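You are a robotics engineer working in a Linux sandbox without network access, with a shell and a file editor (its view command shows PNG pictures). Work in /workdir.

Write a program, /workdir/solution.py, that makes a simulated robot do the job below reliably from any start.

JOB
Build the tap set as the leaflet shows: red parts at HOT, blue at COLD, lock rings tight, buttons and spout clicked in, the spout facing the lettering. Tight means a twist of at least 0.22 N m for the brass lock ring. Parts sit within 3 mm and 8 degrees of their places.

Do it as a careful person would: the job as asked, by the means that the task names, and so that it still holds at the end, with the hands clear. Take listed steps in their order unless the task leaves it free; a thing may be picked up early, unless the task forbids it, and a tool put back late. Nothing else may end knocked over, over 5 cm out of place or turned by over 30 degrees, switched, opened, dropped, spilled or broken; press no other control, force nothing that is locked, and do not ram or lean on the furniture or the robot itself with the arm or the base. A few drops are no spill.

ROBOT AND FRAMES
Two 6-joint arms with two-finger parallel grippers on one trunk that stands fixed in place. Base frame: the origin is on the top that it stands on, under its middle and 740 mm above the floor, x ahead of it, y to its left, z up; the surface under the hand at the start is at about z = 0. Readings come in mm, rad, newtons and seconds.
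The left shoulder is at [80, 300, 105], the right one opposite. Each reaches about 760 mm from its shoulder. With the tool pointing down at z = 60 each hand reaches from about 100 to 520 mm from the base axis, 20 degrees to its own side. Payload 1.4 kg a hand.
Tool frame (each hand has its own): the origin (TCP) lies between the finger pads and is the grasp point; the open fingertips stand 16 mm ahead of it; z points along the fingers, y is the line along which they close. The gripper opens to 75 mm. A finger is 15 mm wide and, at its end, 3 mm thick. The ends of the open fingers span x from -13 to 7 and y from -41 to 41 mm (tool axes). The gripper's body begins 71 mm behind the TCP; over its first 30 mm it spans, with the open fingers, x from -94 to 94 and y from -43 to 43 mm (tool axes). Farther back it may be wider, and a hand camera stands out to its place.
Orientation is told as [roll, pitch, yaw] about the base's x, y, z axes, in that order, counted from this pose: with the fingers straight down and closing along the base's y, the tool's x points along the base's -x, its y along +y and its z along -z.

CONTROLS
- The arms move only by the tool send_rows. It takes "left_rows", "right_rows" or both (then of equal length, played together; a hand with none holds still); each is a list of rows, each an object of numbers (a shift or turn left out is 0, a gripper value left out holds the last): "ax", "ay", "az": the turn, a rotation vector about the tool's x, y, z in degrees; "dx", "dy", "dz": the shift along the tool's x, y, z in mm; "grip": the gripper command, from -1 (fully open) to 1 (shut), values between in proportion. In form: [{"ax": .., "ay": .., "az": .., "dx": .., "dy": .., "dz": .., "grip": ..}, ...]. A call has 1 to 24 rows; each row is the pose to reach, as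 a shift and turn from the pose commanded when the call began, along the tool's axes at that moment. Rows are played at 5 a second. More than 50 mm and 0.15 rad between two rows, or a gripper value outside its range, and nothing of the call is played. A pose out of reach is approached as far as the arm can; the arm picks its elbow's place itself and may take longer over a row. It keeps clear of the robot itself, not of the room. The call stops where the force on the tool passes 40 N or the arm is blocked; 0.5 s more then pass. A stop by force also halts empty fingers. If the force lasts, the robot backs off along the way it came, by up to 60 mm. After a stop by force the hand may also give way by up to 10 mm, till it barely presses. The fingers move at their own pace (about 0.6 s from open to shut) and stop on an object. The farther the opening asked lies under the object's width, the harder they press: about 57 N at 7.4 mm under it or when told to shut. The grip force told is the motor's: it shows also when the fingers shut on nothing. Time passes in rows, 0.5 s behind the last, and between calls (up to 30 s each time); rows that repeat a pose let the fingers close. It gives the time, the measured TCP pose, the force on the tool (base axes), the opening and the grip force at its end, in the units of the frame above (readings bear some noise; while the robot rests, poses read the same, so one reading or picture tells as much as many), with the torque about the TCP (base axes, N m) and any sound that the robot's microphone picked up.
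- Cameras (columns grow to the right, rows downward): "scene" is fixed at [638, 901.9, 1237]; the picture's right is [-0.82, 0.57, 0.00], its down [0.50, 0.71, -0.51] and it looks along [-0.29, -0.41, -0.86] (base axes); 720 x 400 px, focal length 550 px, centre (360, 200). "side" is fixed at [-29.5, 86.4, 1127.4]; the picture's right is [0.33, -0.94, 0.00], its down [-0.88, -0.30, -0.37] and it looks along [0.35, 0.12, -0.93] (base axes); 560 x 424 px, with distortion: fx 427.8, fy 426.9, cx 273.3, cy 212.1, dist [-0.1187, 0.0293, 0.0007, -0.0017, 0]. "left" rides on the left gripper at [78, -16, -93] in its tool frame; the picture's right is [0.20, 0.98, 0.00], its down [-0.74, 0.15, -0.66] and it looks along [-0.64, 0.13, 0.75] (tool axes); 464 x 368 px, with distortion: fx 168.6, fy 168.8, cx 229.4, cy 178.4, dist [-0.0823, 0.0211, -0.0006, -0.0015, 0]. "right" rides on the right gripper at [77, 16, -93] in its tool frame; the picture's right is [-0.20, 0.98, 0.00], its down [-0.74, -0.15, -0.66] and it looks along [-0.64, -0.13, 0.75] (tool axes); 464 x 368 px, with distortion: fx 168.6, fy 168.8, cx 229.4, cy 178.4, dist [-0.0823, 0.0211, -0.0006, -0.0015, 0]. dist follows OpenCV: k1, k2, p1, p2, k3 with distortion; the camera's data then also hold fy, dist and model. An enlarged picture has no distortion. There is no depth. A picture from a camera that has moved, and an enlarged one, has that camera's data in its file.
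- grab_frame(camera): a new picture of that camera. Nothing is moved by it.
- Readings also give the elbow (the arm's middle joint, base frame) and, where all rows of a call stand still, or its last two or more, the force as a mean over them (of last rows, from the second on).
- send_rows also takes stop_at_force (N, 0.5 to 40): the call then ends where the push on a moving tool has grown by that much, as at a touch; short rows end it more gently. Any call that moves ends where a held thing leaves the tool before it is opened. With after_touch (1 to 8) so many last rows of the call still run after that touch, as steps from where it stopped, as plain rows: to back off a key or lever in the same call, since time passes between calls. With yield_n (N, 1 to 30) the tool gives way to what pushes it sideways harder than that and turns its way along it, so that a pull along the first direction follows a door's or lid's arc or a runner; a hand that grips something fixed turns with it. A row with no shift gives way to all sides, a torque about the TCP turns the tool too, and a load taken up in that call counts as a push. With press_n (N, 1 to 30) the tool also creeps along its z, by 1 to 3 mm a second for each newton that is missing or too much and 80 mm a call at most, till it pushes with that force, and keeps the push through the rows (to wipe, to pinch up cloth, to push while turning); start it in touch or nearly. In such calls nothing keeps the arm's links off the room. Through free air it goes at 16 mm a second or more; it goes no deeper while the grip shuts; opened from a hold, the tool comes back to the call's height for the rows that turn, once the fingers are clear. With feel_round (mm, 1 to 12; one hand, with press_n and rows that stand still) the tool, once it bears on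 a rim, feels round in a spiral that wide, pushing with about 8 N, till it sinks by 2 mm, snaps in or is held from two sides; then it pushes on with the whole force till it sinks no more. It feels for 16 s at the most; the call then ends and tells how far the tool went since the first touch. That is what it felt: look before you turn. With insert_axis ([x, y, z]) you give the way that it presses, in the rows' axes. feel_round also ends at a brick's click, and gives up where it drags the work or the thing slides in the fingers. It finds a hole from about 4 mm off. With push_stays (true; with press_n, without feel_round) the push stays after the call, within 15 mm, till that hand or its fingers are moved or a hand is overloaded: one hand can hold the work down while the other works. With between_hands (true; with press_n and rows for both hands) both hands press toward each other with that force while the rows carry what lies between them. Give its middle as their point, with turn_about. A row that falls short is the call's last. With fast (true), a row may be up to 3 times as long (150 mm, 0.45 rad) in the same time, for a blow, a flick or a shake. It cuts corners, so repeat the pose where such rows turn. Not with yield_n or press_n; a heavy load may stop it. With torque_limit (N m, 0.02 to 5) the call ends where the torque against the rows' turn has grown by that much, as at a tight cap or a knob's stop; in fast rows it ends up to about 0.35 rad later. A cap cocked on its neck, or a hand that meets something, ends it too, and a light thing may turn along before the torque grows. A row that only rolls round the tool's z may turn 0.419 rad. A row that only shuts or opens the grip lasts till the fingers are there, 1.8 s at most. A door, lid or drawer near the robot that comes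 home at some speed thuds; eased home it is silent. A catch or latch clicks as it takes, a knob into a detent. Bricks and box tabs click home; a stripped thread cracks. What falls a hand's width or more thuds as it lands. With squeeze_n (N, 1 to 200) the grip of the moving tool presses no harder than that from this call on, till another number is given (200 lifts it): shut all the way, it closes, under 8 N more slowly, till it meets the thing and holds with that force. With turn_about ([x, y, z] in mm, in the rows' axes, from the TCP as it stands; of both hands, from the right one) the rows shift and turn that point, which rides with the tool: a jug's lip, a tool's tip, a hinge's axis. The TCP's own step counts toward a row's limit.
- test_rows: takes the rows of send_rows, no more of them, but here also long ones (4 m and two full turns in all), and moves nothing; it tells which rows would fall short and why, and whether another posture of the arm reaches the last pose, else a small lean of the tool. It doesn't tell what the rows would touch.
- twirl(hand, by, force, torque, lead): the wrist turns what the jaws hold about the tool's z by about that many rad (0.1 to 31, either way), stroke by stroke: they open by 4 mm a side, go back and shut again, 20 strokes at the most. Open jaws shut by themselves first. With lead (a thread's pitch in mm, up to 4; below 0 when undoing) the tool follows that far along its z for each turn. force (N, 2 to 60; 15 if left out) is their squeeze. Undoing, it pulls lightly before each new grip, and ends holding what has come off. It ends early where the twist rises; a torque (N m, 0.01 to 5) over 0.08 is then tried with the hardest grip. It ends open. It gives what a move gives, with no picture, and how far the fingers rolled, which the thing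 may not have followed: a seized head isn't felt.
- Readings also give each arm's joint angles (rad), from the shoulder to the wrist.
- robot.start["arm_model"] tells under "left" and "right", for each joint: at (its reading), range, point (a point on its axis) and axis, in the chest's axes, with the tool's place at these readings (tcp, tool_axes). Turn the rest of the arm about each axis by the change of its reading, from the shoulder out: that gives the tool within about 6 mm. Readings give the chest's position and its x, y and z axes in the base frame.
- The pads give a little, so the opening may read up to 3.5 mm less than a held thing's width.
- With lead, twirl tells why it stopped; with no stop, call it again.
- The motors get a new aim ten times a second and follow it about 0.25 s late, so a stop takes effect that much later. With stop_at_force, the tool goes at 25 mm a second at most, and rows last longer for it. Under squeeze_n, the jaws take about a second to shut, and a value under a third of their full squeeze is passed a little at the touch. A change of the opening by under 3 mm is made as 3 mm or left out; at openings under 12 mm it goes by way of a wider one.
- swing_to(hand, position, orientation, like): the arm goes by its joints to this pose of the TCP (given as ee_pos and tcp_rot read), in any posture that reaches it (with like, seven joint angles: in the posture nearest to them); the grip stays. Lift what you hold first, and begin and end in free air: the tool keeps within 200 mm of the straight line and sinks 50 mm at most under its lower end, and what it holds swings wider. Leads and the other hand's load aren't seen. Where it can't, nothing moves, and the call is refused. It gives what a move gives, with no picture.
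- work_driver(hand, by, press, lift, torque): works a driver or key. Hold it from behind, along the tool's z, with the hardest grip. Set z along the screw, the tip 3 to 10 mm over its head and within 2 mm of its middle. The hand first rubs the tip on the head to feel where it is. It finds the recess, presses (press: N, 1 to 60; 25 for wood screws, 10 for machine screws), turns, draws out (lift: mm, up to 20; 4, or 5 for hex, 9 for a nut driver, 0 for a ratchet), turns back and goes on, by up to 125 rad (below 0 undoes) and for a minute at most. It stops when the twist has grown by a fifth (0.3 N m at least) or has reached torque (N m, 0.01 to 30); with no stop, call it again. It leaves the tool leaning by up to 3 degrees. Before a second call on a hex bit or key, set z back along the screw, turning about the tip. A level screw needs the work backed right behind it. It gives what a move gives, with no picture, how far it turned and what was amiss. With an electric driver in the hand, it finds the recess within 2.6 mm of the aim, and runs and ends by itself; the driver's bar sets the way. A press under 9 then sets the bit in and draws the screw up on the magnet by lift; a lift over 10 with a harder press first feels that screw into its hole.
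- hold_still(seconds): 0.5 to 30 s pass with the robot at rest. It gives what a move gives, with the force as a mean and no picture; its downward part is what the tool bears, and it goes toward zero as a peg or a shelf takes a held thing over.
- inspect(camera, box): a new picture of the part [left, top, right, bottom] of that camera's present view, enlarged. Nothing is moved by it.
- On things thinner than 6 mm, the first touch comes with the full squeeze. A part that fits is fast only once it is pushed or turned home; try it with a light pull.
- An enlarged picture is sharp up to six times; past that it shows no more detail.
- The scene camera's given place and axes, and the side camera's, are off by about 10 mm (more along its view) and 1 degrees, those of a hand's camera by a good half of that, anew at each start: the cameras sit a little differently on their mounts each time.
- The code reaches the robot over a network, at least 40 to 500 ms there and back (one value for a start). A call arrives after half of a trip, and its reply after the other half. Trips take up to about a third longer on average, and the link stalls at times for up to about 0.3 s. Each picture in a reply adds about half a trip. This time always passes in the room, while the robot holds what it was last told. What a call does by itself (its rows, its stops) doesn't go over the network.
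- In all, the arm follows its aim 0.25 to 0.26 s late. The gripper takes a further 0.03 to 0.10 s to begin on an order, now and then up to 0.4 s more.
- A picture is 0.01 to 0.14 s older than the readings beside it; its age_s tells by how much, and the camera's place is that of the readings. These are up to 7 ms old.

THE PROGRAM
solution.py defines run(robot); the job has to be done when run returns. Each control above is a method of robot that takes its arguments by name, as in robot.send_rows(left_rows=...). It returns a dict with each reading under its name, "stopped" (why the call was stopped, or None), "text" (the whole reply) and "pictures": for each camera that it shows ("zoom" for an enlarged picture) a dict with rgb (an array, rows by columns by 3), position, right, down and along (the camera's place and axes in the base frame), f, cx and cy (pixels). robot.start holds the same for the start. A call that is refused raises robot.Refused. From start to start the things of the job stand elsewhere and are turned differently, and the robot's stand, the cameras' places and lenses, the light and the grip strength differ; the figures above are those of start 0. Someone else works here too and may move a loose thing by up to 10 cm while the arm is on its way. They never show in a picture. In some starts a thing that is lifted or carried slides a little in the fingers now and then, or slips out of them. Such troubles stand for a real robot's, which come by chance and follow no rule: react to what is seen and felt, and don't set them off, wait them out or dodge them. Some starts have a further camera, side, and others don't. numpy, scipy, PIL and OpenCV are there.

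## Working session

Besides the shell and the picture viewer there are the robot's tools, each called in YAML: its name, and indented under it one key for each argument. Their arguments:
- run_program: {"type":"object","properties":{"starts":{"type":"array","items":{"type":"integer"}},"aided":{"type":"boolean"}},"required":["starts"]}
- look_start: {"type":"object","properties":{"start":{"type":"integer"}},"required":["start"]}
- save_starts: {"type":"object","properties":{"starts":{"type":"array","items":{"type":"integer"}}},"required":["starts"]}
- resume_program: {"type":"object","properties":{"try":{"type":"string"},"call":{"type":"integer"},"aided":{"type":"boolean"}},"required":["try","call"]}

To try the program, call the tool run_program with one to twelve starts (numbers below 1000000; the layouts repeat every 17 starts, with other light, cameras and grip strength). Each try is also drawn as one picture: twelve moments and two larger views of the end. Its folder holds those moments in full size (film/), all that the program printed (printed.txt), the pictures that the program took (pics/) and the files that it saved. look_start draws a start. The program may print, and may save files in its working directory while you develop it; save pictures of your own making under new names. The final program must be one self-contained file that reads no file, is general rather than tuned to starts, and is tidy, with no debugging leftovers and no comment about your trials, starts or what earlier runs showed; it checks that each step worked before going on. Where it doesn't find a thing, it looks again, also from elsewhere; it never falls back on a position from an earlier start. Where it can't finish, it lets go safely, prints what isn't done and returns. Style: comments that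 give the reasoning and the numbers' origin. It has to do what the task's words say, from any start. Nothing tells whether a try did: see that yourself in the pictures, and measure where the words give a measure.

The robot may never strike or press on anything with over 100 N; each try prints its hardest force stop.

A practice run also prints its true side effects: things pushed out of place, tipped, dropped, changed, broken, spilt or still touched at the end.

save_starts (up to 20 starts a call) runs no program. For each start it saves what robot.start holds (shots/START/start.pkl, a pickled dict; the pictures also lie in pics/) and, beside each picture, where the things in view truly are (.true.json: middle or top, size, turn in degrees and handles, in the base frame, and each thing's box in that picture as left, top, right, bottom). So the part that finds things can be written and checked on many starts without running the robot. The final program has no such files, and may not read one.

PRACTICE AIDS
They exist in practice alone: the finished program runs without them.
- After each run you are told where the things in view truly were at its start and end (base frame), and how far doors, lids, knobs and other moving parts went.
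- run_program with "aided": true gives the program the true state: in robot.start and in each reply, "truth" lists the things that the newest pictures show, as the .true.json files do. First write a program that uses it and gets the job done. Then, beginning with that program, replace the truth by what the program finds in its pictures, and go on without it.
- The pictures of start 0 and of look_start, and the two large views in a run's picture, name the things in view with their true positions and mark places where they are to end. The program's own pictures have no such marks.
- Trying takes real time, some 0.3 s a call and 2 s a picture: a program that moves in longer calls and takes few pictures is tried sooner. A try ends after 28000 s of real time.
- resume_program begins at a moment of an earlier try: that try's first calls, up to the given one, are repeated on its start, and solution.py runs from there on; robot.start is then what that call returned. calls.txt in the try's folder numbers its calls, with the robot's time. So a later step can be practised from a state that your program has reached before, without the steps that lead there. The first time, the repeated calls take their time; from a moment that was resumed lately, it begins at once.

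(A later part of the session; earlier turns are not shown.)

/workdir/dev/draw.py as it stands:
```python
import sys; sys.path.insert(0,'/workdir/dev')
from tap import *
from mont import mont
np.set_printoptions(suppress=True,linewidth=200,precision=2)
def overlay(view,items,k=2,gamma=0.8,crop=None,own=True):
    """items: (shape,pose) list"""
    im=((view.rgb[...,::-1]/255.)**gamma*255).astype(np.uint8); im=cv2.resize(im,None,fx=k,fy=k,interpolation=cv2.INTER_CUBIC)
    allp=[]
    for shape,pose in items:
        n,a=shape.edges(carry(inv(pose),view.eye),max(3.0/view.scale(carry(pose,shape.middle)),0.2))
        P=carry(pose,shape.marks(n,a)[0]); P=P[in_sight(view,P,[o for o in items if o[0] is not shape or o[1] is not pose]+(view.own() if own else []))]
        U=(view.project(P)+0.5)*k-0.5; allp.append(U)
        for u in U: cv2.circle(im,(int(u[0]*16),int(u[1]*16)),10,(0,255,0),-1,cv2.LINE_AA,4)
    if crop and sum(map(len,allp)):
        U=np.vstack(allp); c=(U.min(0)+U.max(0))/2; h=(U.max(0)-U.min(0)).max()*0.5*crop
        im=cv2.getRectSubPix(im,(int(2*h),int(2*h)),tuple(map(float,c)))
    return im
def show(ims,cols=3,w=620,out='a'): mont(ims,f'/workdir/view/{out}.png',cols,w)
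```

run_program:
  starts: [3000,3001,3002,3003,3004,3005,3006,3007,3008,3009,3010,3011]
  aided: true

```text
start 3000: the program ran to its end; ended at 1352 s after 790 calls; force stops 0; side effects: none; picture: runs/066_start3000/film.png
truly, at the start (base frame, mm): red valve middle [480.0, 92.0, 38.0], turned 8.0 degrees; silver bell cover middle [220.0, -351.0, 19.0], turned 75.0 degrees; gold cross handle middle [225.0, -554.0, 11.0], turned 165.0 degrees; blue valve middle [425.0, -91.0, 38.0], turned 101.0 degrees; silver bell cover middle [440.0, -278.0, 19.0], turned -43.0 degrees; gold cross handle middle [405.0, -434.0, 11.0], turned -162.0 degrees; gold spout collar middle [225.0, 198.0, 7.0], turned 60.0 degrees; brass lock ring middle [380.0, 267.0, 8.0], turned -126.0 degrees; red button middle [145.0, -141.0, 6.0], turned 15.0 degrees; brass lock ring middle [477.0, 243.0, 8.0], turned -65.0 degrees; silver spout middle [602.0, 89.0, 14.0], turned -125.0 degrees; tap set leaflet middle [630.0, -243.0, 133.0], turned -101.0 degrees; valve block middle [344.0, 55.0, 13.0], turned -90.0 degrees
truly, at the end (base frame, mm): red valve middle [339.0, -100.0, 86.0], turned 1.0 degrees; silver bell cover middle [340.0, -300.0, 75.0], turned 150.0 degrees; gold cross handle middle [339.0, -300.0, 105.0], turned -180.0 degrees; blue valve middle [339.0, -300.0, 86.0], turned 90.0 degrees; silver bell cover middle [339.0, -100.0, 75.0], turned -66.0 degrees; gold cross handle middle [339.0, -100.0, 105.0], turned -90.0 degrees; gold spout collar middle [340.0, -200.0, 63.0], turned -67.0 degrees; brass lock ring middle [339.0, -300.0, 69.0], turned 67.0 degrees; red button middle [339.0, -100.0, 122.0], turned 76.0 degrees; brass lock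 ring middle [339.0, -100.0, 69.0], turned 160.0 degrees; blue button middle [339.0, -300.0, 122.0], turned -148.0 degrees; silver spout middle [302.0, -201.0, 116.0], turned -89.0 degrees; valve block middle [344.0, 55.0, 13.0], turned -90.0 degrees
The tap set is built.

start 3001: the program ran to its end; ended at 1474 s after 847 calls; force stops 0; side effects: none; picture: runs/066_start3001/film.png
truly, at the start (base frame, mm): red valve middle [261.0, -187.0, 38.0], turned 1.0 degrees; silver bell cover middle [449.0, -361.0, 19.0], turned -124.0 degrees; gold cross handle middle [550.0, -463.0, 11.0], turned 132.0 degrees; blue valve middle [102.0, -189.0, 38.0], turned 64.0 degrees; silver bell cover middle [257.0, -371.0, 19.0], turned 154.0 degrees; gold cross handle middle [315.0, -525.0, 11.0], turned -31.0 degrees; gold spout collar middle [155.0, 18.0, 7.0], turned 132.0 degrees; brass lock ring middle [168.0, 145.0, 8.0], turned 111.0 degrees; red button middle [174.0, -146.0, 6.0], turned -51.0 degrees; brass lock ring middle [356.0, 196.0, 8.0], turned 148.0 degrees; blue button middle [176.0, -287.0, 6.0], turned 173.0 degrees; silver spout middle [403.0, -6.0, 72.0], turned 2.0 degrees; tap set leaflet middle [639.0, -134.0, 133.0], turned -101.0 degrees; valve block middle [337.0, 31.0, 13.0], turned -88.0 degrees
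truly, at the end (base frame, mm): silver bell cover middle [339.0, -101.0, 75.0], turned -97.0 degrees; gold cross handle middle [339.0, -100.0, 105.0], turned 180.0 degrees; blue valve middle [339.0, -300.0, 86.0], turned 90.0 degrees; silver bell cover middle [339.0, -300.0, 75.0], turned 115.0 degrees; gold cross handle middle [339.0, -300.0, 105.0], turned 90.0 degrees; gold spout collar middle [340.0, -200.0, 63.0], turned 85.0 degrees; brass lock ring middle [339.0, -300.0, 69.0], turned 100.0 degrees; red button middle [339.0, -100.0, 122.0], turned -64.0 degrees; brass lock ring middle [339.0, -100.0, 69.0], turned 103.0 degrees; blue button middle [339.0, -300.0, 122.0], turned -59.0 degrees; silver spout middle [302.0, -200.0, 116.0], turned -90.0 degrees; valve block middle [340.0, 32.0, 13.0], turned -89.0 degrees
spout: the spout is not seen on its seat
The tap set is built.

start 3002: the program ran to its end; ended at 1566 s after 920 calls; force stops 0; side effects: none; picture: runs/066_start3002/film.png
truly, at the start (base frame, mm): red valve middle [317.0, 261.0, 38.0], turned 4.0 degrees; silver bell cover middle [178.0, -365.0, 19.0], turned 45.0 degrees; gold cross handle middle [402.0, -511.0, 11.0], turned -131.0 degrees; blue valve middle [402.0, -146.0, 38.0], turned 103.0 degrees; silver bell cover middle [165.0, -270.0, 19.0], turned 19.0 degrees; gold cross handle middle [349.0, -640.0, 11.0], turned 152.0 degrees; gold spout collar middle [156.0, 111.0, 7.0], turned -90.0 degrees; brass lock ring middle [443.0, 171.0, 8.0], turned -127.0 degrees; red button middle [243.0, -139.0, 6.0], turned -135.0 degrees; brass lock ring middle [420.0, 251.0, 8.0], turned 79.0 degrees; blue button middle [183.0, -190.0, 6.0], turned 73.0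 degrees; silver spout middle [390.0, 81.0, 28.0], turned -127.0 degrees; tap set leaflet middle [585.0, -215.0, 133.0], turned -95.0 degrees; valve block middle [345.0, 50.0, 13.0], turned -90.0 degrees
truly, at the end (base frame, mm): red valve middle [339.0, -100.0, 86.0], turned 180.0 degrees; silver bell cover middle [339.0, -300.0, 75.0], turned 111.0 degrees; gold cross handle middle [339.0, -100.0, 105.0], turned 0.0 degrees; blue valve middle [339.0, -300.0, 86.0], turned 90.0 degrees; silver bell cover middle [339.0, -100.0, 75.0], turned -101.0 degrees; gold cross handle middle [339.0, -300.0, 105.0], turned -90.0 degrees; gold spout collar middle [338.0, -200.0, 63.0], turned -90.0 degrees; brass lock ring middle [339.0, -100.0, 69.0], turned 87.0 degrees; red button middle [339.0, -100.0, 122.0], turned 34.0 degrees; brass lock ring middle [339.0, -300.0, 69.0], turned -126.0 degrees; blue button middle [339.0, -300.0, 122.0], turned 51.0 degrees; silver spout middle [302.0, -200.0, 116.0], turned -90.0 degrees; valve block middle [345.0, 49.0, 13.0], turned -90.0 degrees
spout: the spout is not seen on its seat
spout: the spout is not seen on its seat
The tap set is built.

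start 3003: the program did not end by itself; ended at 1109 s after 717 calls; force stops 0; side effects: none; picture: runs/066_start3003/film.png
truly, at the start (base frame, mm): red valve middle [133.0, -234.0, 38.0], turned -38.0 degrees; silver bell cover middle [183.0, -586.0, 19.0], turned -167.0 degrees; gold cross handle middle [502.0, -705.0, 11.0], turned 87.0 degrees; blue valve middle [191.0, -16.0, 38.0], turned -179.0 degrees; silver bell cover middle [522.0, -559.0, 19.0], turned 139.0 degrees; gold cross handle middle [135.0, -414.0, 11.0], turned 25.0 degrees; gold spout collar middle [205.0, 70.0, 7.0], turned -13.0 degrees; brass lock ring middle [111.0, 47.0, 8.0], turned 85.0 degrees; red button middle [175.0, -174.0, 6.0], turned 10.0 degrees; brass lock ring middle [356.0, 40.0, 8.0], turned 118.0 degrees; blue button middle [268.0, -322.0, 6.0], turned -102.0 degrees; silver spout middle [441.0, -70.0, 27.0], turned 10.0 degrees; tap set leaflet middle [623.0, -239.0, 133.0], turned -90.0 degrees; valve block middle [356.0, -66.0, 13.0], turned -95.0 degrees
truly, at the end (base frame, mm): red valve middle [339.0, -200.0, 86.0], turned 180.0 degrees; silver bell cover middle [339.0, -400.0, 75.0], turned -121.0 degrees; gold cross handle middle [339.0, -400.0, 105.0], turned 89.0 degrees; blue valve middle [339.0, -400.0, 86.0], turned 90.0 degrees; silver bell cover middle [340.0, -200.0, 75.0], turned -175.0 degrees; gold cross handle middle [339.0, -200.0, 105.0], turned 0.0 degrees; gold spout collar middle [205.0, 70.0, 7.0], turned -13.0 degrees; brass lock ring middle [339.0, -400.0, 69.0], turned -35.0 degrees; red button middle [339.0, -200.0, 122.0], turned 23.0 degrees; brass lock ring middle [339.0, -200.0, 69.0], turned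 71.0 degrees; blue button middle [339.0, -400.0, 122.0], turned -108.0 degrees; silver spout middle [441.0, -70.0, 27.0], turned 10.0 degrees; tap set leaflet middle [623.0, -239.0, 133.0], turned -90.0 degrees; valve block middle [356.0, -66.0, 13.0], turned -95.0 degrees

start 3004: the program ran to its end; ended at 1293 s after 833 calls; force stops 0; side effects: none; picture: runs/066_start3004/film.png
truly, at the start (base frame, mm): red valve middle [312.0, 143.0, 38.0], turned -12.0 degrees; silver bell cover middle [295.0, -435.0, 19.0], turned -76.0 degrees; gold cross handle middle [411.0, -645.0, 11.0], turned 105.0 degrees; blue valve middle [184.0, -67.0, 38.0], turned 91.0 degrees; silver bell cover middle [450.0, -219.0, 19.0], turned -100.0 degrees; gold cross handle middle [315.0, -560.0, 11.0], turned 59.0 degrees; gold spout collar middle [163.0, 66.0, 7.0], turned -89.0 degrees; brass lock ring middle [180.0, 238.0, 8.0], turned 177.0 degrees; red button middle [185.0, -18.0, 6.0], turned 175.0 degrees; brass lock ring middle [413.0, 236.0, 8.0], turned -59.0 degrees; blue button middle [235.0, -171.0, 6.0], turned -6.0 degrees; silver spout middle [454.0, 78.0, 14.0], turned 164.0 degrees; tap set leaflet middle [631.0, -249.0, 133.0], turned -81.0 degrees; valve block middle [342.0, 69.0, 13.0], turned -92.0 degrees
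truly, at the end (base frame, mm): red valve middle [338.0, -100.0, 86.0], turned -89.0 degrees; silver bell cover middle [339.0, -300.0, 75.0], turned -111.0 degrees; gold cross handle middle [339.0, -300.0, 105.0], turned 180.0 degrees; blue valve middle [339.0, -300.0, 86.0], turned 0.0 degrees; silver bell cover middle [338.0, -100.0, 75.0], turned -70.0 degrees; gold cross handle middle [339.0, -100.0, 105.0], turned 90.0 degrees; gold spout collar middle [340.0, -200.0, 63.0], turned -140.0 degrees; brass lock ring middle [339.0, -300.0, 69.0], turned -37.0 degrees; red button middle [338.0, -100.0, 122.0], turned 158.0 degrees; brass lock ring middle [339.0, -100.0, 69.0], turned -139.0 degrees; blue button middle [339.0, -300.0, 122.0], turned -179.0 degrees; silver spout middle [302.0, -200.0, 116.0], turned -91.0 degrees; valve block middle [342.0, 69.0, 13.0], turned -92.0 degrees
lock ring: the lock ring is not where it was
The tap set is built.

start 3005: the program ran to its end; ended at 1648 s after 906 calls; force stops 0; side effects: none; picture: runs/066_start3005/film.png
truly, at the start (base frame, mm): red valve middle [252.0, -196.0, 38.0], turned -142.0 degrees; silver bell cover middle [429.0, -255.0, 19.0], turned -170.0 degrees; gold cross handle middle [243.0, -426.0, 11.0], turned -42.0 degrees; blue valve middle [378.0, 250.0, 38.0], turned -126.0 degrees; silver bell cover middle [421.0, -375.0, 19.0], turned 64.0 degrees; gold cross handle middle [349.0, -466.0, 11.0], turned 0.0 degrees; gold spout collar middle [495.0, 198.0, 7.0], turned -22.0 degrees; brass lock ring middle [128.0, 216.0, 8.0], turned 3.0 degrees; red button middle [245.0, -71.0, 6.0], turned -99.0 degrees; brass lock ring middle [316.0, 182.0, 8.0], turned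 125.0 degrees; blue button middle [175.0, -232.0, 6.0], turned 136.0 degrees; silver spout middle [473.0, 93.0, 14.0], turned 95.0 degrees; tap set leaflet middle [624.0, -237.0, 133.0], turned -83.0 degrees; valve block middle [343.0, 61.0, 13.0], turned -89.0 degrees
truly, at the end (base frame, mm): red valve middle [339.0, -100.0, 86.0], turned -180.0 degrees; silver bell cover middle [339.0, -100.0, 75.0], turned 146.0 degrees; gold cross handle middle [339.0, -100.0, 105.0], turned 0.0 degrees; blue valve middle [339.0, -301.0, 86.0], turned 180.0 degrees; silver bell cover middle [339.0, -301.0, 75.0], turned 31.0 degrees; gold cross handle middle [339.0, -300.0, 105.0], turned 0.0 degrees; gold spout collar middle [339.0, -200.0, 63.0], turned 153.0 degrees; red button middle [339.0, -100.0, 122.0], turned -110.0 degrees; brass lock ring middle [339.0, -100.0, 69.0], turned 81.0 degrees; blue button middle [339.0, -301.0, 122.0], turned -161.0 degrees; silver spout middle [302.0, -200.0, 116.0], turned -90.0 degrees; valve block middle [343.0, 61.0, 13.0], turned -89.0 degrees
lock ring: the lock ring is not where it was
The tap set is built.

start 3006: the program ran to its end; ended at 1625 s after 1128 calls; force stops 0; side effects: none; picture: runs/066_start3006/film.png
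truly, at the start (base frame, mm): red valve middle [395.0, 135.0, 38.0], turned 14.0 degrees; silver bell cover middle [147.0, -241.0, 19.0], turned -5.0 degrees; gold cross handle middle [372.0, -517.0, 11.0], turned -38.0 degrees; blue valve middle [227.0, 195.0, 38.0], turned 139.0 degrees; silver bell cover middle [476.0, -424.0, 19.0], turned 40.0 degrees; gold cross handle middle [176.0, -457.0, 11.0], turned 90.0 degrees; gold spout collar middle [464.0, 167.0, 7.0], turned -94.0 degrees; brass lock ring middle [208.0, 269.0, 8.0], turned -139.0 degrees; red button middle [153.0, -20.0, 6.0], turned -17.0 degrees; brass lock ring middle [371.0, 217.0, 8.0], turned 81.0 degrees; blue button middle [223.0, -181.0, 6.0], turned -76.0 degrees; silver spout middle [425.0, 47.0, 18.0], turned -49.0 degrees; valve block middle [313.0, 75.0, 13.0], turned -83.0 degrees; tap set leaflet middle [594.0, -107.0, 133.0], turned -95.0 degrees
truly, at the end (base frame, mm): red valve middle [339.0, -100.0, 86.0], turned 1.0 degrees; silver bell cover middle [339.0, -99.0, 75.0], turned 159.0 degrees; gold cross handle middle [339.0, -300.0, 105.0], turned 0.0 degrees; blue valve middle [339.0, -300.0, 86.0], turned 0.0 degrees; silver bell cover middle [340.0, -300.0, 75.0], turned 56.0 degrees; gold cross handle middle [339.0, -100.0, 105.0], turned 180.0 degrees; gold spout collar middle [339.0, -200.0, 63.0], turned -140.0 degrees; brass lock ring middle [339.0, -300.0, 69.0], turned 16.0 degrees; red button middle [339.0, -100.0, 122.0], turned -68.0 degrees; brass lock ring middle [339.0, -100.0, 69.0], turned 3.0 degrees; blue button middle [339.0, -300.0, 122.0], turned -132.0 degrees; silver spout middle [302.0, -201.0, 116.0], turned -89.0 degrees; valve block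 middle [313.0, 75.0, 13.0], turned -83.0 degrees
spout: the spout does not go onto its seat
The tap set is built.

start 3007: the program ran to its end; ended at 1757 s after 1003 calls; force stops 0; side effects: none; picture: runs/066_start3007/film.png
truly, at the start (base frame, mm): red valve middle [218.0, 205.0, 38.0], turned 20.0 degrees; silver bell cover middle [217.0, -433.0, 19.0], turned 169.0 degrees; gold cross handle middle [87.0, -626.0, 11.0], turned -61.0 degrees; blue valve middle [9.0, -122.0, 38.0], turned 21.0 degrees; silver bell cover middle [244.0, -559.0, 19.0], turned 166.0 degrees; gold cross handle middle [322.0, -260.0, 11.0], turned -133.0 degrees; gold spout collar middle [378.0, 91.0, 7.0], turned 115.0 degrees; brass lock ring middle [-19.0, 207.0, 8.0], turned 46.0 degrees; red button middle [122.0, -127.0, 6.0], turned 16.0 degrees; brass lock ring middle [162.0, 180.0, 8.0], turned 62.0 degrees; blue button middle [159.0, -238.0, 6.0], turned 140.0 degrees; silver spout middle [262.0, -9.0, 72.0], turned -2.0 degrees; tap set leaflet middle [517.0, -198.0, 133.0], turned -95.0 degrees; valve block middle [199.0, 33.0, 13.0], turned -92.0 degrees
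truly, at the end (base frame, mm): red valve middle [239.0, -100.0, 86.0], turned -88.0 degrees; silver bell cover middle [239.0, -100.0, 75.0], turned -90.0 degrees; gold cross handle middle [239.0, -300.0, 105.0], turned 0.0 degrees; blue valve middle [239.0, -300.0, 86.0], turned 0.0 degrees; silver bell cover middle [239.0, -300.0, 75.0], turned -137.0 degrees; gold cross handle middle [239.0, -100.0, 105.0], turned 91.0 degrees; gold spout collar middle [239.0, -200.0, 63.0], turned -16.0 degrees; brass lock ring middle [239.0, -300.0, 69.0], turned 98.0 degrees; red button middle [239.0, -100.0, 122.0], turned 10.0 degrees; brass lock ring middle [239.0, -100.0, 69.0], turned 12.0 degrees; blue button middle [239.0, -300.0, 122.0], turned 9.0 degrees; silver spout middle [202.0, -200.0, 116.0], turned -89.0 degrees; valve block middle [199.0, 35.0, 13.0], turned -92.0 degrees
lock ring: the fingers met something on their way
blue button: the left arm cannot get there
The tap set is built.

start 3008: the program ran to its end; ended at 1422 s after 905 calls; force stops 0; side effects: none; picture: runs/066_start3008/film.png
truly, at the start (base frame, mm): red valve middle [632.0, 137.0, 38.0], turned 134.0 degrees; silver bell cover middle [156.0, -335.0, 19.0], turned 68.0 degrees; gold cross handle middle [200.0, -475.0, 11.0], turned -52.0 degrees; blue valve middle [141.0, 116.0, 38.0], turned 99.0 degrees; silver bell cover middle [292.0, -465.0, 19.0], turned 84.0 degrees; gold cross handle middle [81.0, -505.0, 11.0], turned 101.0 degrees; gold spout collar middle [423.0, 270.0, 7.0], turned 98.0 degrees; brass lock ring middle [218.0, 176.0, 8.0], turned 116.0 degrees; red button middle [227.0, -204.0, 6.0], turned 14.0 degrees; brass lock ring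 middle [329.0, 199.0, 8.0], turned 5.0 degrees; blue button middle [235.0, -332.0, 6.0], turned 19.0 degrees; silver spout middle [421.0, 99.0, 14.0], turned 124.0 degrees; tap set leaflet middle [568.0, -285.0, 133.0], turned -83.0 degrees; valve block middle [344.0, 55.0, 13.0], turned -90.0 degrees
truly, at the end (base frame, mm): red valve middle [339.0, -100.0, 86.0], turned 90.0 degrees; silver bell cover middle [338.0, -101.0, 75.0], turned 30.0 degrees; gold cross handle middle [339.0, -101.0, 105.0], turned 0.0 degrees; blue valve middle [338.0, -300.0, 86.0], turned 1.0 degrees; silver bell cover middle [339.0, -301.0, 75.0], turned 113.0 degrees; gold cross handle middle [338.0, -300.0, 105.0], turned 180.0 degrees; gold spout collar middle [340.0, -200.0, 63.0], turned 49.0 degrees; brass lock ring middle [339.0, -300.0, 69.0], turned 21.0 degrees; red button middle [339.0, -100.0, 122.0], turned 54.0 degrees; brass lock ring middle [339.0, -100.0, 69.0], turned 173.0 degrees; blue button middle [338.0, -300.0, 122.0], turned 101.0 degrees; silver spout middle [302.0, -200.0, 116.0], turned -90.0 degrees; valve block middle [344.0, 55.0, 13.0], turned -90.0 degrees
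lock ring: the lock ring is not where it was
The tap set is built.

start 3009: the program ran to its end; ended at 1266 s after 816 calls; force stops 0; side effects: none; picture: runs/066_start3009/film.png
truly, at the start (base frame, mm): red valve middle [408.0, 296.0, 38.0], turned -75.0 degrees; silver bell cover middle [196.0, 299.0, 19.0], turned 8.0 degrees; gold cross handle middle [221.0, -167.0, 11.0], turned -112.0 degrees; blue valve middle [121.0, 463.0, 38.0], turned 43.0 degrees; silver bell cover middle [314.0, -90.0, 19.0], turned 147.0 degrees; gold cross handle middle [223.0, -69.0, 11.0], turned -10.0 degrees; gold spout collar middle [613.0, 480.0, 7.0], turned 3.0 degrees; brass lock ring middle [361.0, 613.0, 8.0], turned 37.0 degrees; red button middle [118.0, 378.0, 6.0], turned 78.0 degrees; brass lock ring middle [233.0, 543.0, 8.0], turned -80.0 degrees; blue button middle [121.0, 122.0, 6.0], turned -175.0 degrees; silver spout middle [406.0, 413.0, 14.0], turned 96.0 degrees; valve block middle [294.0, 455.0, 13.0], turned -90.0 degrees; tap set leaflet middle [560.0, 102.0, 133.0], turned -88.0 degrees
truly, at the end (base frame, mm): red valve middle [289.0, 300.0, 86.0], turned -90.0 degrees; silver bell cover middle [290.0, 300.0, 75.0], turned -31.0 degrees; gold cross handle middle [289.0, 100.0, 105.0], turned 1.0 degrees; blue valve middle [289.0, 100.0, 86.0], turned 1.0 degrees; silver bell cover middle [288.0, 100.0, 75.0], turned 126.0 degrees; gold cross handle middle [289.0, 301.0, 105.0], turned 90.0 degrees; gold spout collar middle [289.0, 200.0, 63.0], turned -40.0 degrees; brass lock ring middle [289.0, 100.0, 69.0], turned -99.0 degrees; blue button middle [289.0, 100.0, 122.0], turned -65.0 degrees; silver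 spout middle [252.0, 199.0, 116.0], turned -89.0 degrees; valve block middle [294.0, 455.0, 13.0], turned -90.0 degrees
bell cover: the left arm stopped: stopped in row 5 (left hand): the held thing left the tool; the commanded pose is now the measured one
The tap set is built.

start 3010: the program ran to its end; ended at 1536 s after 853 calls; force stops 0; side effects: none; picture: runs/066_start3010/film.png
truly, at the start (base frame, mm): red valve middle [265.0, -119.0, 38.0], turned 97.0 degrees; silver bell cover middle [320.0, -497.0, 19.0], turned -30.0 degrees; gold cross handle middle [148.0, -547.0, 11.0], turned -168.0 degrees; blue valve middle [149.0, -157.0, 38.0], turned 38.0 degrees; silver bell cover middle [231.0, -293.0, 19.0], turned -81.0 degrees; gold cross handle middle [492.0, -636.0, 11.0], turned 34.0 degrees; gold spout collar middle [514.0, 209.0, 7.0], turned 43.0 degrees; brass lock ring middle [249.0, 191.0, 8.0], turned -28.0 degrees; brass lock ring middle [377.0, 182.0, 8.0], turned 83.0 degrees; blue button middle [194.0, -221.0, 6.0], turned 89.0 degrees; silver spout middle [497.0, 65.0, 14.0], turned 90.0 degrees; tap set leaflet middle [618.0, -321.0, 133.0], turned -93.0 degrees; valve block middle [344.0, 55.0, 13.0], turned -90.0 degrees
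truly, at the end (base frame, mm): red valve middle [339.0, -101.0, 86.0], turned 90.0 degrees; silver bell cover middle [339.0, -300.0, 75.0], turned 82.0 degrees; gold cross handle middle [339.0, -101.0, 105.0], turned -90.0 degrees; blue valve middle [339.0, -301.0, 86.0], turned 1.0 degrees; silver bell cover middle [339.0, -100.0, 75.0], turned -12.0 degrees; gold cross handle middle [339.0, -301.0, 105.0], turned 90.0 degrees; gold spout collar middle [340.0, -200.0, 63.0], turned 15.0 degrees; brass lock ring middle [339.0, -300.0, 69.0], turned -153.0 degrees; red button middle [339.0, -101.0, 122.0], turned 55.0 degrees; brass lock ring middle [339.0, -100.0, 69.0], turned 64.0 degrees; blue button middle [339.0, -301.0, 122.0], turned 106.0 degrees; silver spout middle [302.0, -201.0, 116.0], turned -89.0 degrees; valve block middle [344.0, 55.0, 13.0], turned -90.0 degrees
The tap set is built.

start 3011: the program ran to its end; ended at 1578 s after 889 calls; force stops 0; side effects: none; picture: runs/066_start3011/film.png
truly, at the start (base frame, mm): red valve middle [414.0, -231.0, 38.0], turned 102.0 degrees; silver bell cover middle [412.0, -366.0, 19.0], turned 167.0 degrees; gold cross handle middle [357.0, -628.0, 11.0], turned -65.0 degrees; blue valve middle [547.0, -23.0, 38.0], turned 53.0 degrees; silver bell cover middle [209.0, -473.0, 19.0], turned -22.0 degrees; gold cross handle middle [325.0, -510.0, 11.0], turned 129.0 degrees; gold spout collar middle [439.0, 106.0, 7.0], turned 33.0 degrees; brass lock ring middle [158.0, 73.0, 8.0], turned 178.0 degrees; red button middle [121.0, -145.0, 6.0], turned -156.0 degrees; brass lock ring middle [329.0, 184.0, 8.0], turned -18.0 degrees; blue button middle [182.0, -374.0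, 6.0], turned 32.0 degrees; silver spout middle [348.0, -60.0, 25.0], turned -60.0 degrees; valve block middle [252.0, -11.0, 13.0], turned -86.0 degrees; tap set leaflet middle [591.0, -320.0, 133.0], turned -91.0 degrees
truly, at the end (base frame, mm): red valve middle [339.0, -200.0, 86.0], turned 90.0 degrees; silver bell cover middle [339.0, -400.0, 75.0], turned -88.0 degrees; gold cross handle middle [339.0, -401.0, 105.0], turned 0.0 degrees; blue valve middle [339.0, -400.0, 86.0], turned 1.0 degrees; silver bell cover middle [339.0, -200.0, 75.0], turned 44.0 degrees; gold cross handle middle [339.0, -200.0, 105.0], turned 90.0 degrees; gold spout collar middle [339.0, -300.0, 63.0], turned 6.0 degrees; brass lock ring middle [339.0, -200.0, 69.0], turned 24.0 degrees; red button middle [339.0, -200.0, 122.0], turned -168.0 degrees; brass lock ring middle [339.0, -400.0, 69.0], turned -151.0 degrees; blue button middle [339.0, -400.0, 122.0], turned 84.0 degrees; silver spout middle [302.0, -300.0, 116.0], turned -90.0 degrees; valve block middle [251.0, -11.0, 13.0], turned -86.0 degrees
The tap set is built.
```

```bash
cd /workdir; ls runs | tail -15; ls runs/066_start3003; tail -40 runs/066_start3003/log.txt; tail -20 runs/066_start3003/printed.txt; tail -10 runs/066_start3003/calls.txt
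```

```text
062_start2123
064_start2028
065_start2028
066_start3000
066_start3001
066_start3002
066_start3003
066_start3004
066_start3005
066_start3006
066_start3007
066_start3008
066_start3009
066_start3010
066_start3011
001.pkl
001_deck.jpg
002.pkl
002_deck.jpg
003.pkl
003_deck.jpg
004.pkl
004_deck.jpg
005.pkl
005_deck.jpg
006.pkl
006_deck.jpg
007.pkl
007_deck.jpg
008.pkl
008_deck.jpg
009.pkl
009_deck.jpg
010.pkl
010_deck.jpg
011.pkl
011_deck.jpg
012.pkl
012_deck.jpg
013.pkl
013_deck.jpg
014.pkl
014_deck.jpg
015.pkl
015_deck.jpg
016.pkl
016_deck.jpg
017.pkl
017_deck.jpg
018.pkl
019.pkl
019_try.jpg
020.pkl
020_try.jpg
021.pkl
022.pkl
022_try.jpg
023.pkl
024.pkl
024_try.jpg
025.pkl
026.pkl
026_try.jpg
027.pkl
028.pkl
028_try.jpg
029.pkl
030.pkl
030_try.jpg
031.pkl
032.pkl
032_try.jpg
033.pkl
033_try.jpg
034.pkl
034_try.jpg
035.pkl
036.pkl
036_try.jpg
037.pkl
037_try.jpg
038.pkl
038_try.jpg
039.pkl
040.pkl
040_try.jpg
041.pkl
042.pkl
042_try.jpg
043.pkl
044.pkl
044_try.jpg
045.pkl
046.pkl
046_try.jpg
047.pkl
047_try.jpg
048.pkl
048_try.jpg
049.pkl
050.pkl
050_try.jpg
051.pkl
052.pkl
052_try.jpg
053.pkl
054.pkl
055.pkl
055_try.jpg
056.pkl
057.pkl
057_try.jpg
058.pkl
058_try.jpg
059.pkl
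060.pkl
060_try.jpg
061.pkl
062.pkl
062_try.jpg
063.pkl
064.pkl
064_try.jpg
065.pkl
066.pkl
066_try.jpg
067.pkl
068.pkl
068_try.jpg
069.pkl
069_try.jpg
070.pkl
071.pkl
071_try.jpg
072.pkl
073.pkl
073_try.jpg
074.pkl
075.pkl
075_try.jpg
076.pkl
076_try.jpg
077.pkl
078.pkl
078_try.jpg
079.pkl
080.pkl
080_try.jpg
081.pkl
082.pkl
083.pkl
083_try.jpg
084.pkl
084_try.jpg
085.pkl
086.pkl
086_try.jpg
087.pkl
088.pkl
089.pkl
090.pkl
091.pkl
092.pkl
093.pkl
094.pkl
095.pkl
096.pkl
097.pkl
098.pkl
099.pkl
100.pkl
101.pkl
102.pkl
103.pkl
104.pkl
105.pkl
106.pkl
106_try.jpg
107.pkl
107_seen.jpg
108.pkl
108_held.jpg
109.pkl
109_held.jpg
110.pkl
110_seat.jpg
111.pkl
111_seat.jpg
112.pkl
112_on.jpg
113.pkl
113_seen.jpg
114.pkl
114_held.jpg
115.pkl
115_held.jpg
116.pkl
116_seat.jpg
117.pkl
117_seat.jpg
118.pkl
118_on.jpg
119.pkl
119_seen.jpg
120.pkl
120_held.jpg
121.pkl
121_held.jpg
122.pkl
122_seat.jpg
123.pkl
123_seat.jpg
124.pkl
124_seat.jpg
125.pkl
125_on.jpg
126.pkl
126_seen.jpg
127.pkl
127_held.jpg
128.pkl
128_held.jpg
129.pkl
129_seat.jpg
130.pkl
130_seat.jpg
131.pkl
131_seat.jpg
132.pkl
132_on.jpg
133.pkl
133_seen.jpg
134.pkl
134_held.jpg
135.pkl
135_held.jpg
136.pkl
136_seat.jpg
137.pkl
137_seat.jpg
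138.pkl
138_on.jpg
139.pkl
139_seen.jpg
140.pkl
140_held.jpg
141.pkl
141_held.jpg
142.pkl
142_seat.jpg
143.pkl
143_seat.jpg
144.pkl
144_on.jpg
145.pkl
145_seen.jpg
146.pkl
146_held.jpg
147.pkl
147_held.jpg
148.pkl
148_seat.jpg
149.pkl
149_seat.jpg
150.pkl
150_on.jpg
151.pkl
151_seen.jpg
152.pkl
152_held.jpg
153.pkl
153_held.jpg
154.pkl
154_seat.jpg
155.pkl
155_seat.jpg
156.pkl
156_on.jpg
157.pkl
157_seen.jpg
158.pkl
158_held.jpg
159.pkl
159_held.jpg
160.pkl
160_seat.jpg
161.pkl
161_seat.jpg
162.pkl
162_on.jpg
163.pkl
163_seen.jpg
164.pkl
164_seen.jpg
165.pkl
165_seen.jpg
166.pkl
166_held.jpg
167.pkl
167_held.jpg
168.pkl
168_seat.jpg
calls.txt
film
film.png
found.pkl
log.txt
moves.txt
pics
printed.txt
solution.py
 960 #157 seen red button 0.75 [-0.14 -1.16  2.79 -0.11 -0.05 -1.97]
 966 in [-0.34  0.18 -0.2   0.14 -0.04  0.01]
 970 #158 held red button 0.76 [ 0.22  0.09 -0.23  0.09  0.27  0.22] [ 0.12 -0.06 17.43]
 978 #159 held red button 0.74 [-0.12 -0.07  0.09 -0.15  0.2  -0.16] [ 0.26 -0.05 17.34]
 978 #160 seat seat 0.51 [ 0.07 -1.34  0.6   0.1   0.2  -0.1 ]
 986 low [ 0.4   0.93 60.2   0.35 -0.1   0.09] [-0.  0.]
 988 press 6 [-2.5 -0.8  4.2] [ 0.43  1.23 59.7   0.39 -0.07  0.09]
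 989 >> send_rows {'heard': 'snap'}
 989 press 10 [-0.5 -0.5  7.1] [ 0.08  1.91 58.53  0.51  0.16  0.09]
 993 #161 seat seat 0.58 [-0.69 -0.89  0.91  0.09  0.25 -0.13]
 993 #162 on red button 0.73 [ 0.37  0.25  0.39 -0.35  0.82 -1.34]
 993 confirm [ 0.37  0.25  0.39 -0.35  0.82 -1.21]
 993 STEP blue button -100.00
 993 costs 293.46 318.13 166.92
 993 push 9.00 [-15.39  42.29   0.  ] 34.35
 993 grip right blue button [ 268.   -322.36    6.28] lean 34.35 opening 9.00
1013 spare 67.48
1019 #163 seen blue button 0.74 [ 0.57  0.42  1.02 -0.12 -0.04  0.89]
1024 in [-0.28 -0.24  0.19 -0.08  0.19  0.14]
1029 MOVED blue button [ 268. -322.    6.] -> [ 261. -285.    6.] yaw -102.0 -118.0 tilt 0 since 1024
1029 pushed [-4.22  4.05 -1.72 -0.33 -0.24  0.1 ]
1030 costs 95.65 inf inf
1030 grip right blue button [ 253.16 -279.64    6.26] lean 14.92 opening 33
1035 spare 43.76
1035 REFUSED plan_route 18 right hand would fall short: row 8, 9, 10, 11, 12, 13, 14, 15, 16, 17, 18 (row 8: the arm would meet the robot's body; short by 1.0 mm and 0.244 rad; another posture of the arm reaches the last pose)
1035 REFUSED plan_route 17 right hand would fall short: row 7, 8, 9, 10, 11, 12, 13, 14, 15, 16, 17 (row 7: the arm would meet the robot's body; short by 2.0 mm and 0.14 rad; another posture of the arm reaches the last pose)
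1044 #164 seen blue button 0.69 [ 7.63 -5.61  1.34 -0.13 -0.03  0.5 ]
1044 costs 138.76 178.26 inf
1044 grip right blue button [ 260.94 -285.02    6.26] lean 37.52 opening 33
1064 spare 28.10
1072 #165 seen blue button 0.75 [-0.37  0.11  1.18 -0.01 -0.03 -2.22]
1083 in [ 0.35 -0.01 -0.39 -0.2   0.07 -0.02]
1086 #166 held blue button 0.71 [-1.09  0.64  0.52 -0.08  0.42  0.19] [ 5.19  0.01 17.55]
1092 #167 held blue button 0.70 [ 0.49 -0.4  -0.2  -0.02 -0.07  0.03] [ 4.81 -0.1  18.09]
1092 #168 seat seat 0.57 [-0.64  0.86 -0.58 -0.05 -0.07  0.07]
1102 low [ 0.09 -0.26 61.4  -0.44 -0.57 -0.08] [0. 0.]
1103 press 6 [ 0.  -0.4  6.1] [-0.16  0.89 60.59 -0.39 -0.2   0.05]
1104 >> send_rows {'heard': 'snap'}
1104 press 10 [-0.7  0.4  8.4] [-1.77  0.24 59.   -0.25  0.04 -0.06]
1108 #169 seat seat 0.63 [ 0.06  1.09 -0.   -0.13 -0.09  0.19]
708 1098.5 s send_rows
709 1099.7 s send_rows
710 1100.8 s send_rows
711 1102.0 s send_rows
712 1103.2 s send_rows
713 1104.3 s send_rows
714 1105.5 s send_rows
715 1106.7 s send_rows
716 1108.4 s send_rows
717 1108.5 s inspect
```

```bash
cd /workdir; df -h . /tmp | head; du -sh runs; cat runs/066_start3003/printed.txt | tail; ls -la --time-style=full-iso runs/066_start3003 | tail -12; ls -la --time-style=full-iso runs/066_start3003/pics | tail -5; for d in runs/066_*; do echo $d $(tail -1 $d/calls.txt) $(ls $d/*.pkl | wc -l) $(du -sm $d | cut -f1); done; cat dev/devlog.py; cat dev/full.py
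```

```text
Filesystem      Size  Used Avail Use% Mounted on
/dev/vda        252G   26G   56G  32% /
/dev/vda        252G   26G   56G  32% /
25G	runs
-rw-r--r--   1 agent agent   40896 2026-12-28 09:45:47.743364912 +0000 167_held.jpg
-rw-r--r--   1 agent agent  524427 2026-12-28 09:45:49.955364992 +0000 168.pkl
-rw-r--r--   1 agent agent   51662 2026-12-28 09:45:49.939364992 +0000 168_seat.jpg
-rw-r--r--   1 agent agent   15358 1970-01-01 00:00:00.000000000 +0000 calls.txt
drwxr-xr-x   2 agent agent    4096 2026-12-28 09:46:44.275366978 +0000 film
-rw-r--r--   1 agent agent 1292608 1970-01-01 00:00:00.000000000 +0000 film.png
-rw-r--r--   1 agent agent    3085 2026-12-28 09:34:09.683457334 +0000 found.pkl
-rw-r--r--   1 agent agent   17484 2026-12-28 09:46:00.811365389 +0000 log.txt
-rw-r--r--   1 agent agent   58352 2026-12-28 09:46:00.159365365 +0000 moves.txt
drwxr-xr-x   2 agent agent   12288 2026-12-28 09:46:00.612626609 +0000 pics
-rw-r--r--   1 agent agent       0 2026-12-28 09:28:27.249113345 +0000 printed.txt
-rw-r--r--   1 agent agent     223 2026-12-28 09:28:26.489365810 +0000 solution.py
-rw-r--r-- 1 agent agent 230892 1970-01-01 00:00:00.000000000 +0000 758_zoom.png
-rw-r--r-- 1 agent agent    197 1970-01-01 00:00:00.000000000 +0000 759_zoom.json
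-rw-r--r-- 1 agent agent 244541 1970-01-01 00:00:00.000000000 +0000 759_zoom.png
-rw-r--r-- 1 agent agent    195 1970-01-01 00:00:00.000000000 +0000 773_zoom.json
-rw-r--r-- 1 agent agent 243404 1970-01-01 00:00:00.000000000 +0000 773_zoom.png
runs/066_start3000 790 1351.7 s send_rows 150 119
runs/066_start3001 847 1473.6 s send_rows 165 129
runs/066_start3002 920 1566.0 s send_rows 198 151
runs/066_start3003 717 1108.5 s inspect 169 131
runs/066_start3004 833 1293.1 s send_rows 151 130
runs/066_start3005 906 1647.4 s send_rows 183 149
runs/066_start3006 1128 1624.6 s send_rows 184 140
runs/066_start3007 1003 1757.2 s send_rows 204 161
runs/066_start3008 905 1421.6 s send_rows 155 128
runs/066_start3009 816 1266.0 s send_rows 191 147
runs/066_start3010 853 1535.6 s send_rows 153 129
runs/066_start3011 889 1578.2 s send_rows 347 239
import sys,pickle,time,traceback,copy; sys.path.insert(0,'/workdir/dev')
import draw
from tap import *
KIND={'red valve':RED_VALVE,'blue valve':BLUE_VALVE,'silver bell cover':BELL,'gold cross handle':HANDLE,'gold spout collar':COLLAR,'brass lock ring':RING,'red button':RED_BUTTON,'blue button':BLUE_BUTTON,'silver spout':SPOUT,'valve block':BLOCK,'tap set leaflet':LEAFLET}
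LOG=open('log.txt','w',buffering=1)
def fmt(v): return np.array2string(np.array(v,float),precision=2,suppress_small=True,max_line_width=300) if isinstance(v,np.ndarray) or isinstance(v,list) and v and not isinstance(v[0],str) else '%.2f'%v if isinstance(v,(float,np.floating)) else str(v)
def pack(v): return dict(rgb=v.rgb,f=v.focal[0],fy=v.focal[1],cx=v.centre[0],cy=v.centre[1],dist=v.dist,position=v.pose[:3,3],right=v.pose[:3,0],down=v.pose[:3,1],along=v.pose[:3,2],hand=v.hand,opening=v.opening,arm=v.arm.name)
class Dev:
    n=0
    def log(s,*v): print('%4.0f'%s.link.readings['clock'],*map(fmt,v),file=LOG)
    def note(s,tag,thing,view,fit,*more):
        if tag=='map': return pickle.dump((s.deck,[(t.kind.name,t.pose) for t in s.things],[a.errors for a in s.arms]),open('found.pkl','wb'))
        Dev.n+=1; D=dict(tag=tag,deck=s.deck,things=[(t.kind.name,t.pose) for t in s.things])
        if fit is None:
            D.update(view=pack(thing),more=view if tag=='seed' else view and view[:1]); s.log('#%d'%Dev.n,tag,thing.arm.name,thing.eye.round(),'cpu %.0f'%time.process_time())
        else:
            ref=view.hand@view.arm.held if tag=='held' else thing.pose
            s.log('#%d'%Dev.n,tag,thing.kind.name,fit.quality,*more,fit.pose[:3,3].round() if tag=='try' else gap(ref,fit.pose),*([(inv(view.hand)@fit.pose)[:3,3]] if tag=='held' else []))
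            D.update(view=pack(view),name=thing.kind.name,pose=fit.pose,guess=ref,q=fit.quality,more=more)
            cv2.imwrite(f'{Dev.n:03d}_{tag}.jpg',draw.overlay(view,[(thing.shape,fit.pose)],k=1)[::-1,::-1])
        pickle.dump(D,open(f'{Dev.n:03d}.pkl','wb'))
SEEN={}; ARMS=[]
_init=Arm.__init__
def init(self,*a): _init(self,*a); ARMS.append(self)
Arm.__init__=init
_call=Link.call
def call(self,control,**kw):
    r=_call(self,control,**kw)
    for t in (r.get('truth') or []):
        L=SEEN.setdefault(t['name'],[]); c=np.array(t['centre']); two=t['name'] in ('silver bell cover','gold cross handle','brass lock ring')
        o=min(L,key=lambda o:norm(o[0]-c),default=None)
        if o is None or two and norm(o[0]-c)>30: L.append([c,t['yaw'],t['tilt'],self.readings['clock']]); continue
        if (norm(o[0]-c)>1.8 or abs(t['tilt']-o[2])>3) and not any(a.load and KIND[t['name']] is a.load.kind for a in ARMS) and c[2]<58+80*('leaflet' in t['name'] or 'spout' in t['name']):
            print('%4.0f'%self.readings['clock'],'MOVED',t['name'],o[0],'->',c,'yaw',o[1],t['yaw'],'tilt',t['tilt'],'since %.0f'%o[3],file=LOG)
        if 'handle' in t['name'] and c[2]>100 and o[0][2]>100 and abs(wrap(t['yaw']-o[1]))>1.5 and not any(a.load and a.load.kind is HANDLE for a in ARMS): print('%4.0f'%self.readings['clock'],'TURNED',c,o[1],t['yaw'],'since %.0f'%o[3],file=LOG)
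        o[:]=c,t['yaw'],t['tilt'],self.readings['clock']
    if control=='test_rows' and 'fall short' in r['text']: print('%4.0f'%self.readings['clock'],'REFUSED',sys._getframe(2).f_code.co_name,len(list(kw.values())[0]),r['text'].replace('\n',' ')[:420],file=LOG)
    if control not in ('inspect','grab_frame','test_rows'):
        odd={k:v for k,v in r.items() if (not k.startswith(('left','right','chest','clock','text','pictures','truth','stopped in','hardest','stops so far','head pan')) or 'reach' in k) and v is not None}
        if odd: print('%4.0f'%r.get('clock',0),'>>',control,str(odd)[:400],file=LOG)
    return r
Link.call=call
MOV=open('moves.txt','w',buffering=1)
_play=Arm.play
def play(self,goals,rest=0,**o):
    want=goals[-1]
    try: _play(self,goals,rest,**o)
    finally:
        R=self.link.readings
        print('%4.0f'%R['clock'],self.name[0],sys._getframe(2).f_code.co_name,sys._getframe(3).f_code.co_name,len(goals),'at',fmt(self.pose[:3,3].round(1)),'q',fmt(self.joints(self.read).round()),'cmd-read',fmt(self.joints(want)-self.joints(self.read)),'F',fmt(R[self.name+'_ft_force']),file=MOV)
Arm.play=play
def guarded(f):
    def g(robot):
        try: f(robot)
        except BaseException: traceback.print_exc(file=LOG); print('CRASH')
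    return g

class Proxy:
    def __init__(s,robot,n): s.r=robot; s.start=pickle.load(open(f'/workdir/shots/{n}/start.pkl','rb'))
    def __getattr__(s,k): return getattr(s.r,k)
BY={k.name:k for k in KIND.values()}
def resumed(J,robot,run,number,held=None):
    """A job object as it stood at picture 'number' of an earlier run (held: number of the last 'held' picture)."""
    j=J(Proxy(robot,int(run.split('start')[1])))
    D=pickle.load(open(f'/workdir/runs/{run}/{number:03d}.pkl','rb')); F=pickle.load(open(f'/workdir/runs/{run}/found.pkl','rb'))
    j.link.readings.update(robot.start); j.deck=D['deck']; j.choose(j.arms[int(j.deck[1,3]<0)]); j.hot_side=1
    for a,e in zip(j.arms,F[2]): a.set_errors(e); a.anchor()
    j.things=[Thing(BY[n],p) for n,p in D['things']]
    for t in j.things:
        g=gap(j.deck,t.pose); t.fitted=abs(g[0])<0.01 and min(abs(g[1]-y) for y in (-100,0,100))<0.01 and t.kind is not SPOUT
    if held:
        H=pickle.load(open(f'/workdir/runs/{run}/{held:03d}.pkl','rb')); a=j.arms[H['view']['arm']=='right']
        a.load=[t for t in j.things if t.kind.name==H['name'] and not t.fitted][0]; a.held=inv(H['view']['hand'])@H['pose']
    return j
def tr(j,name='silver spout'):
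    r=j.link.call('grab_frame',camera='scene')
    return [(t['centre'],t['yaw'],t['tilt']) for t in r['truth'] if t['name']==name]
import sys; sys.path.insert(0,'/workdir/dev')
from devlog import *
import tap
class J(Dev,Fitter): pass
tap.Fitter=J; tap.PATIENCE=2400
@guarded
def run(robot):
    tap.run(robot); print('END',time.process_time(),file=LOG)
```

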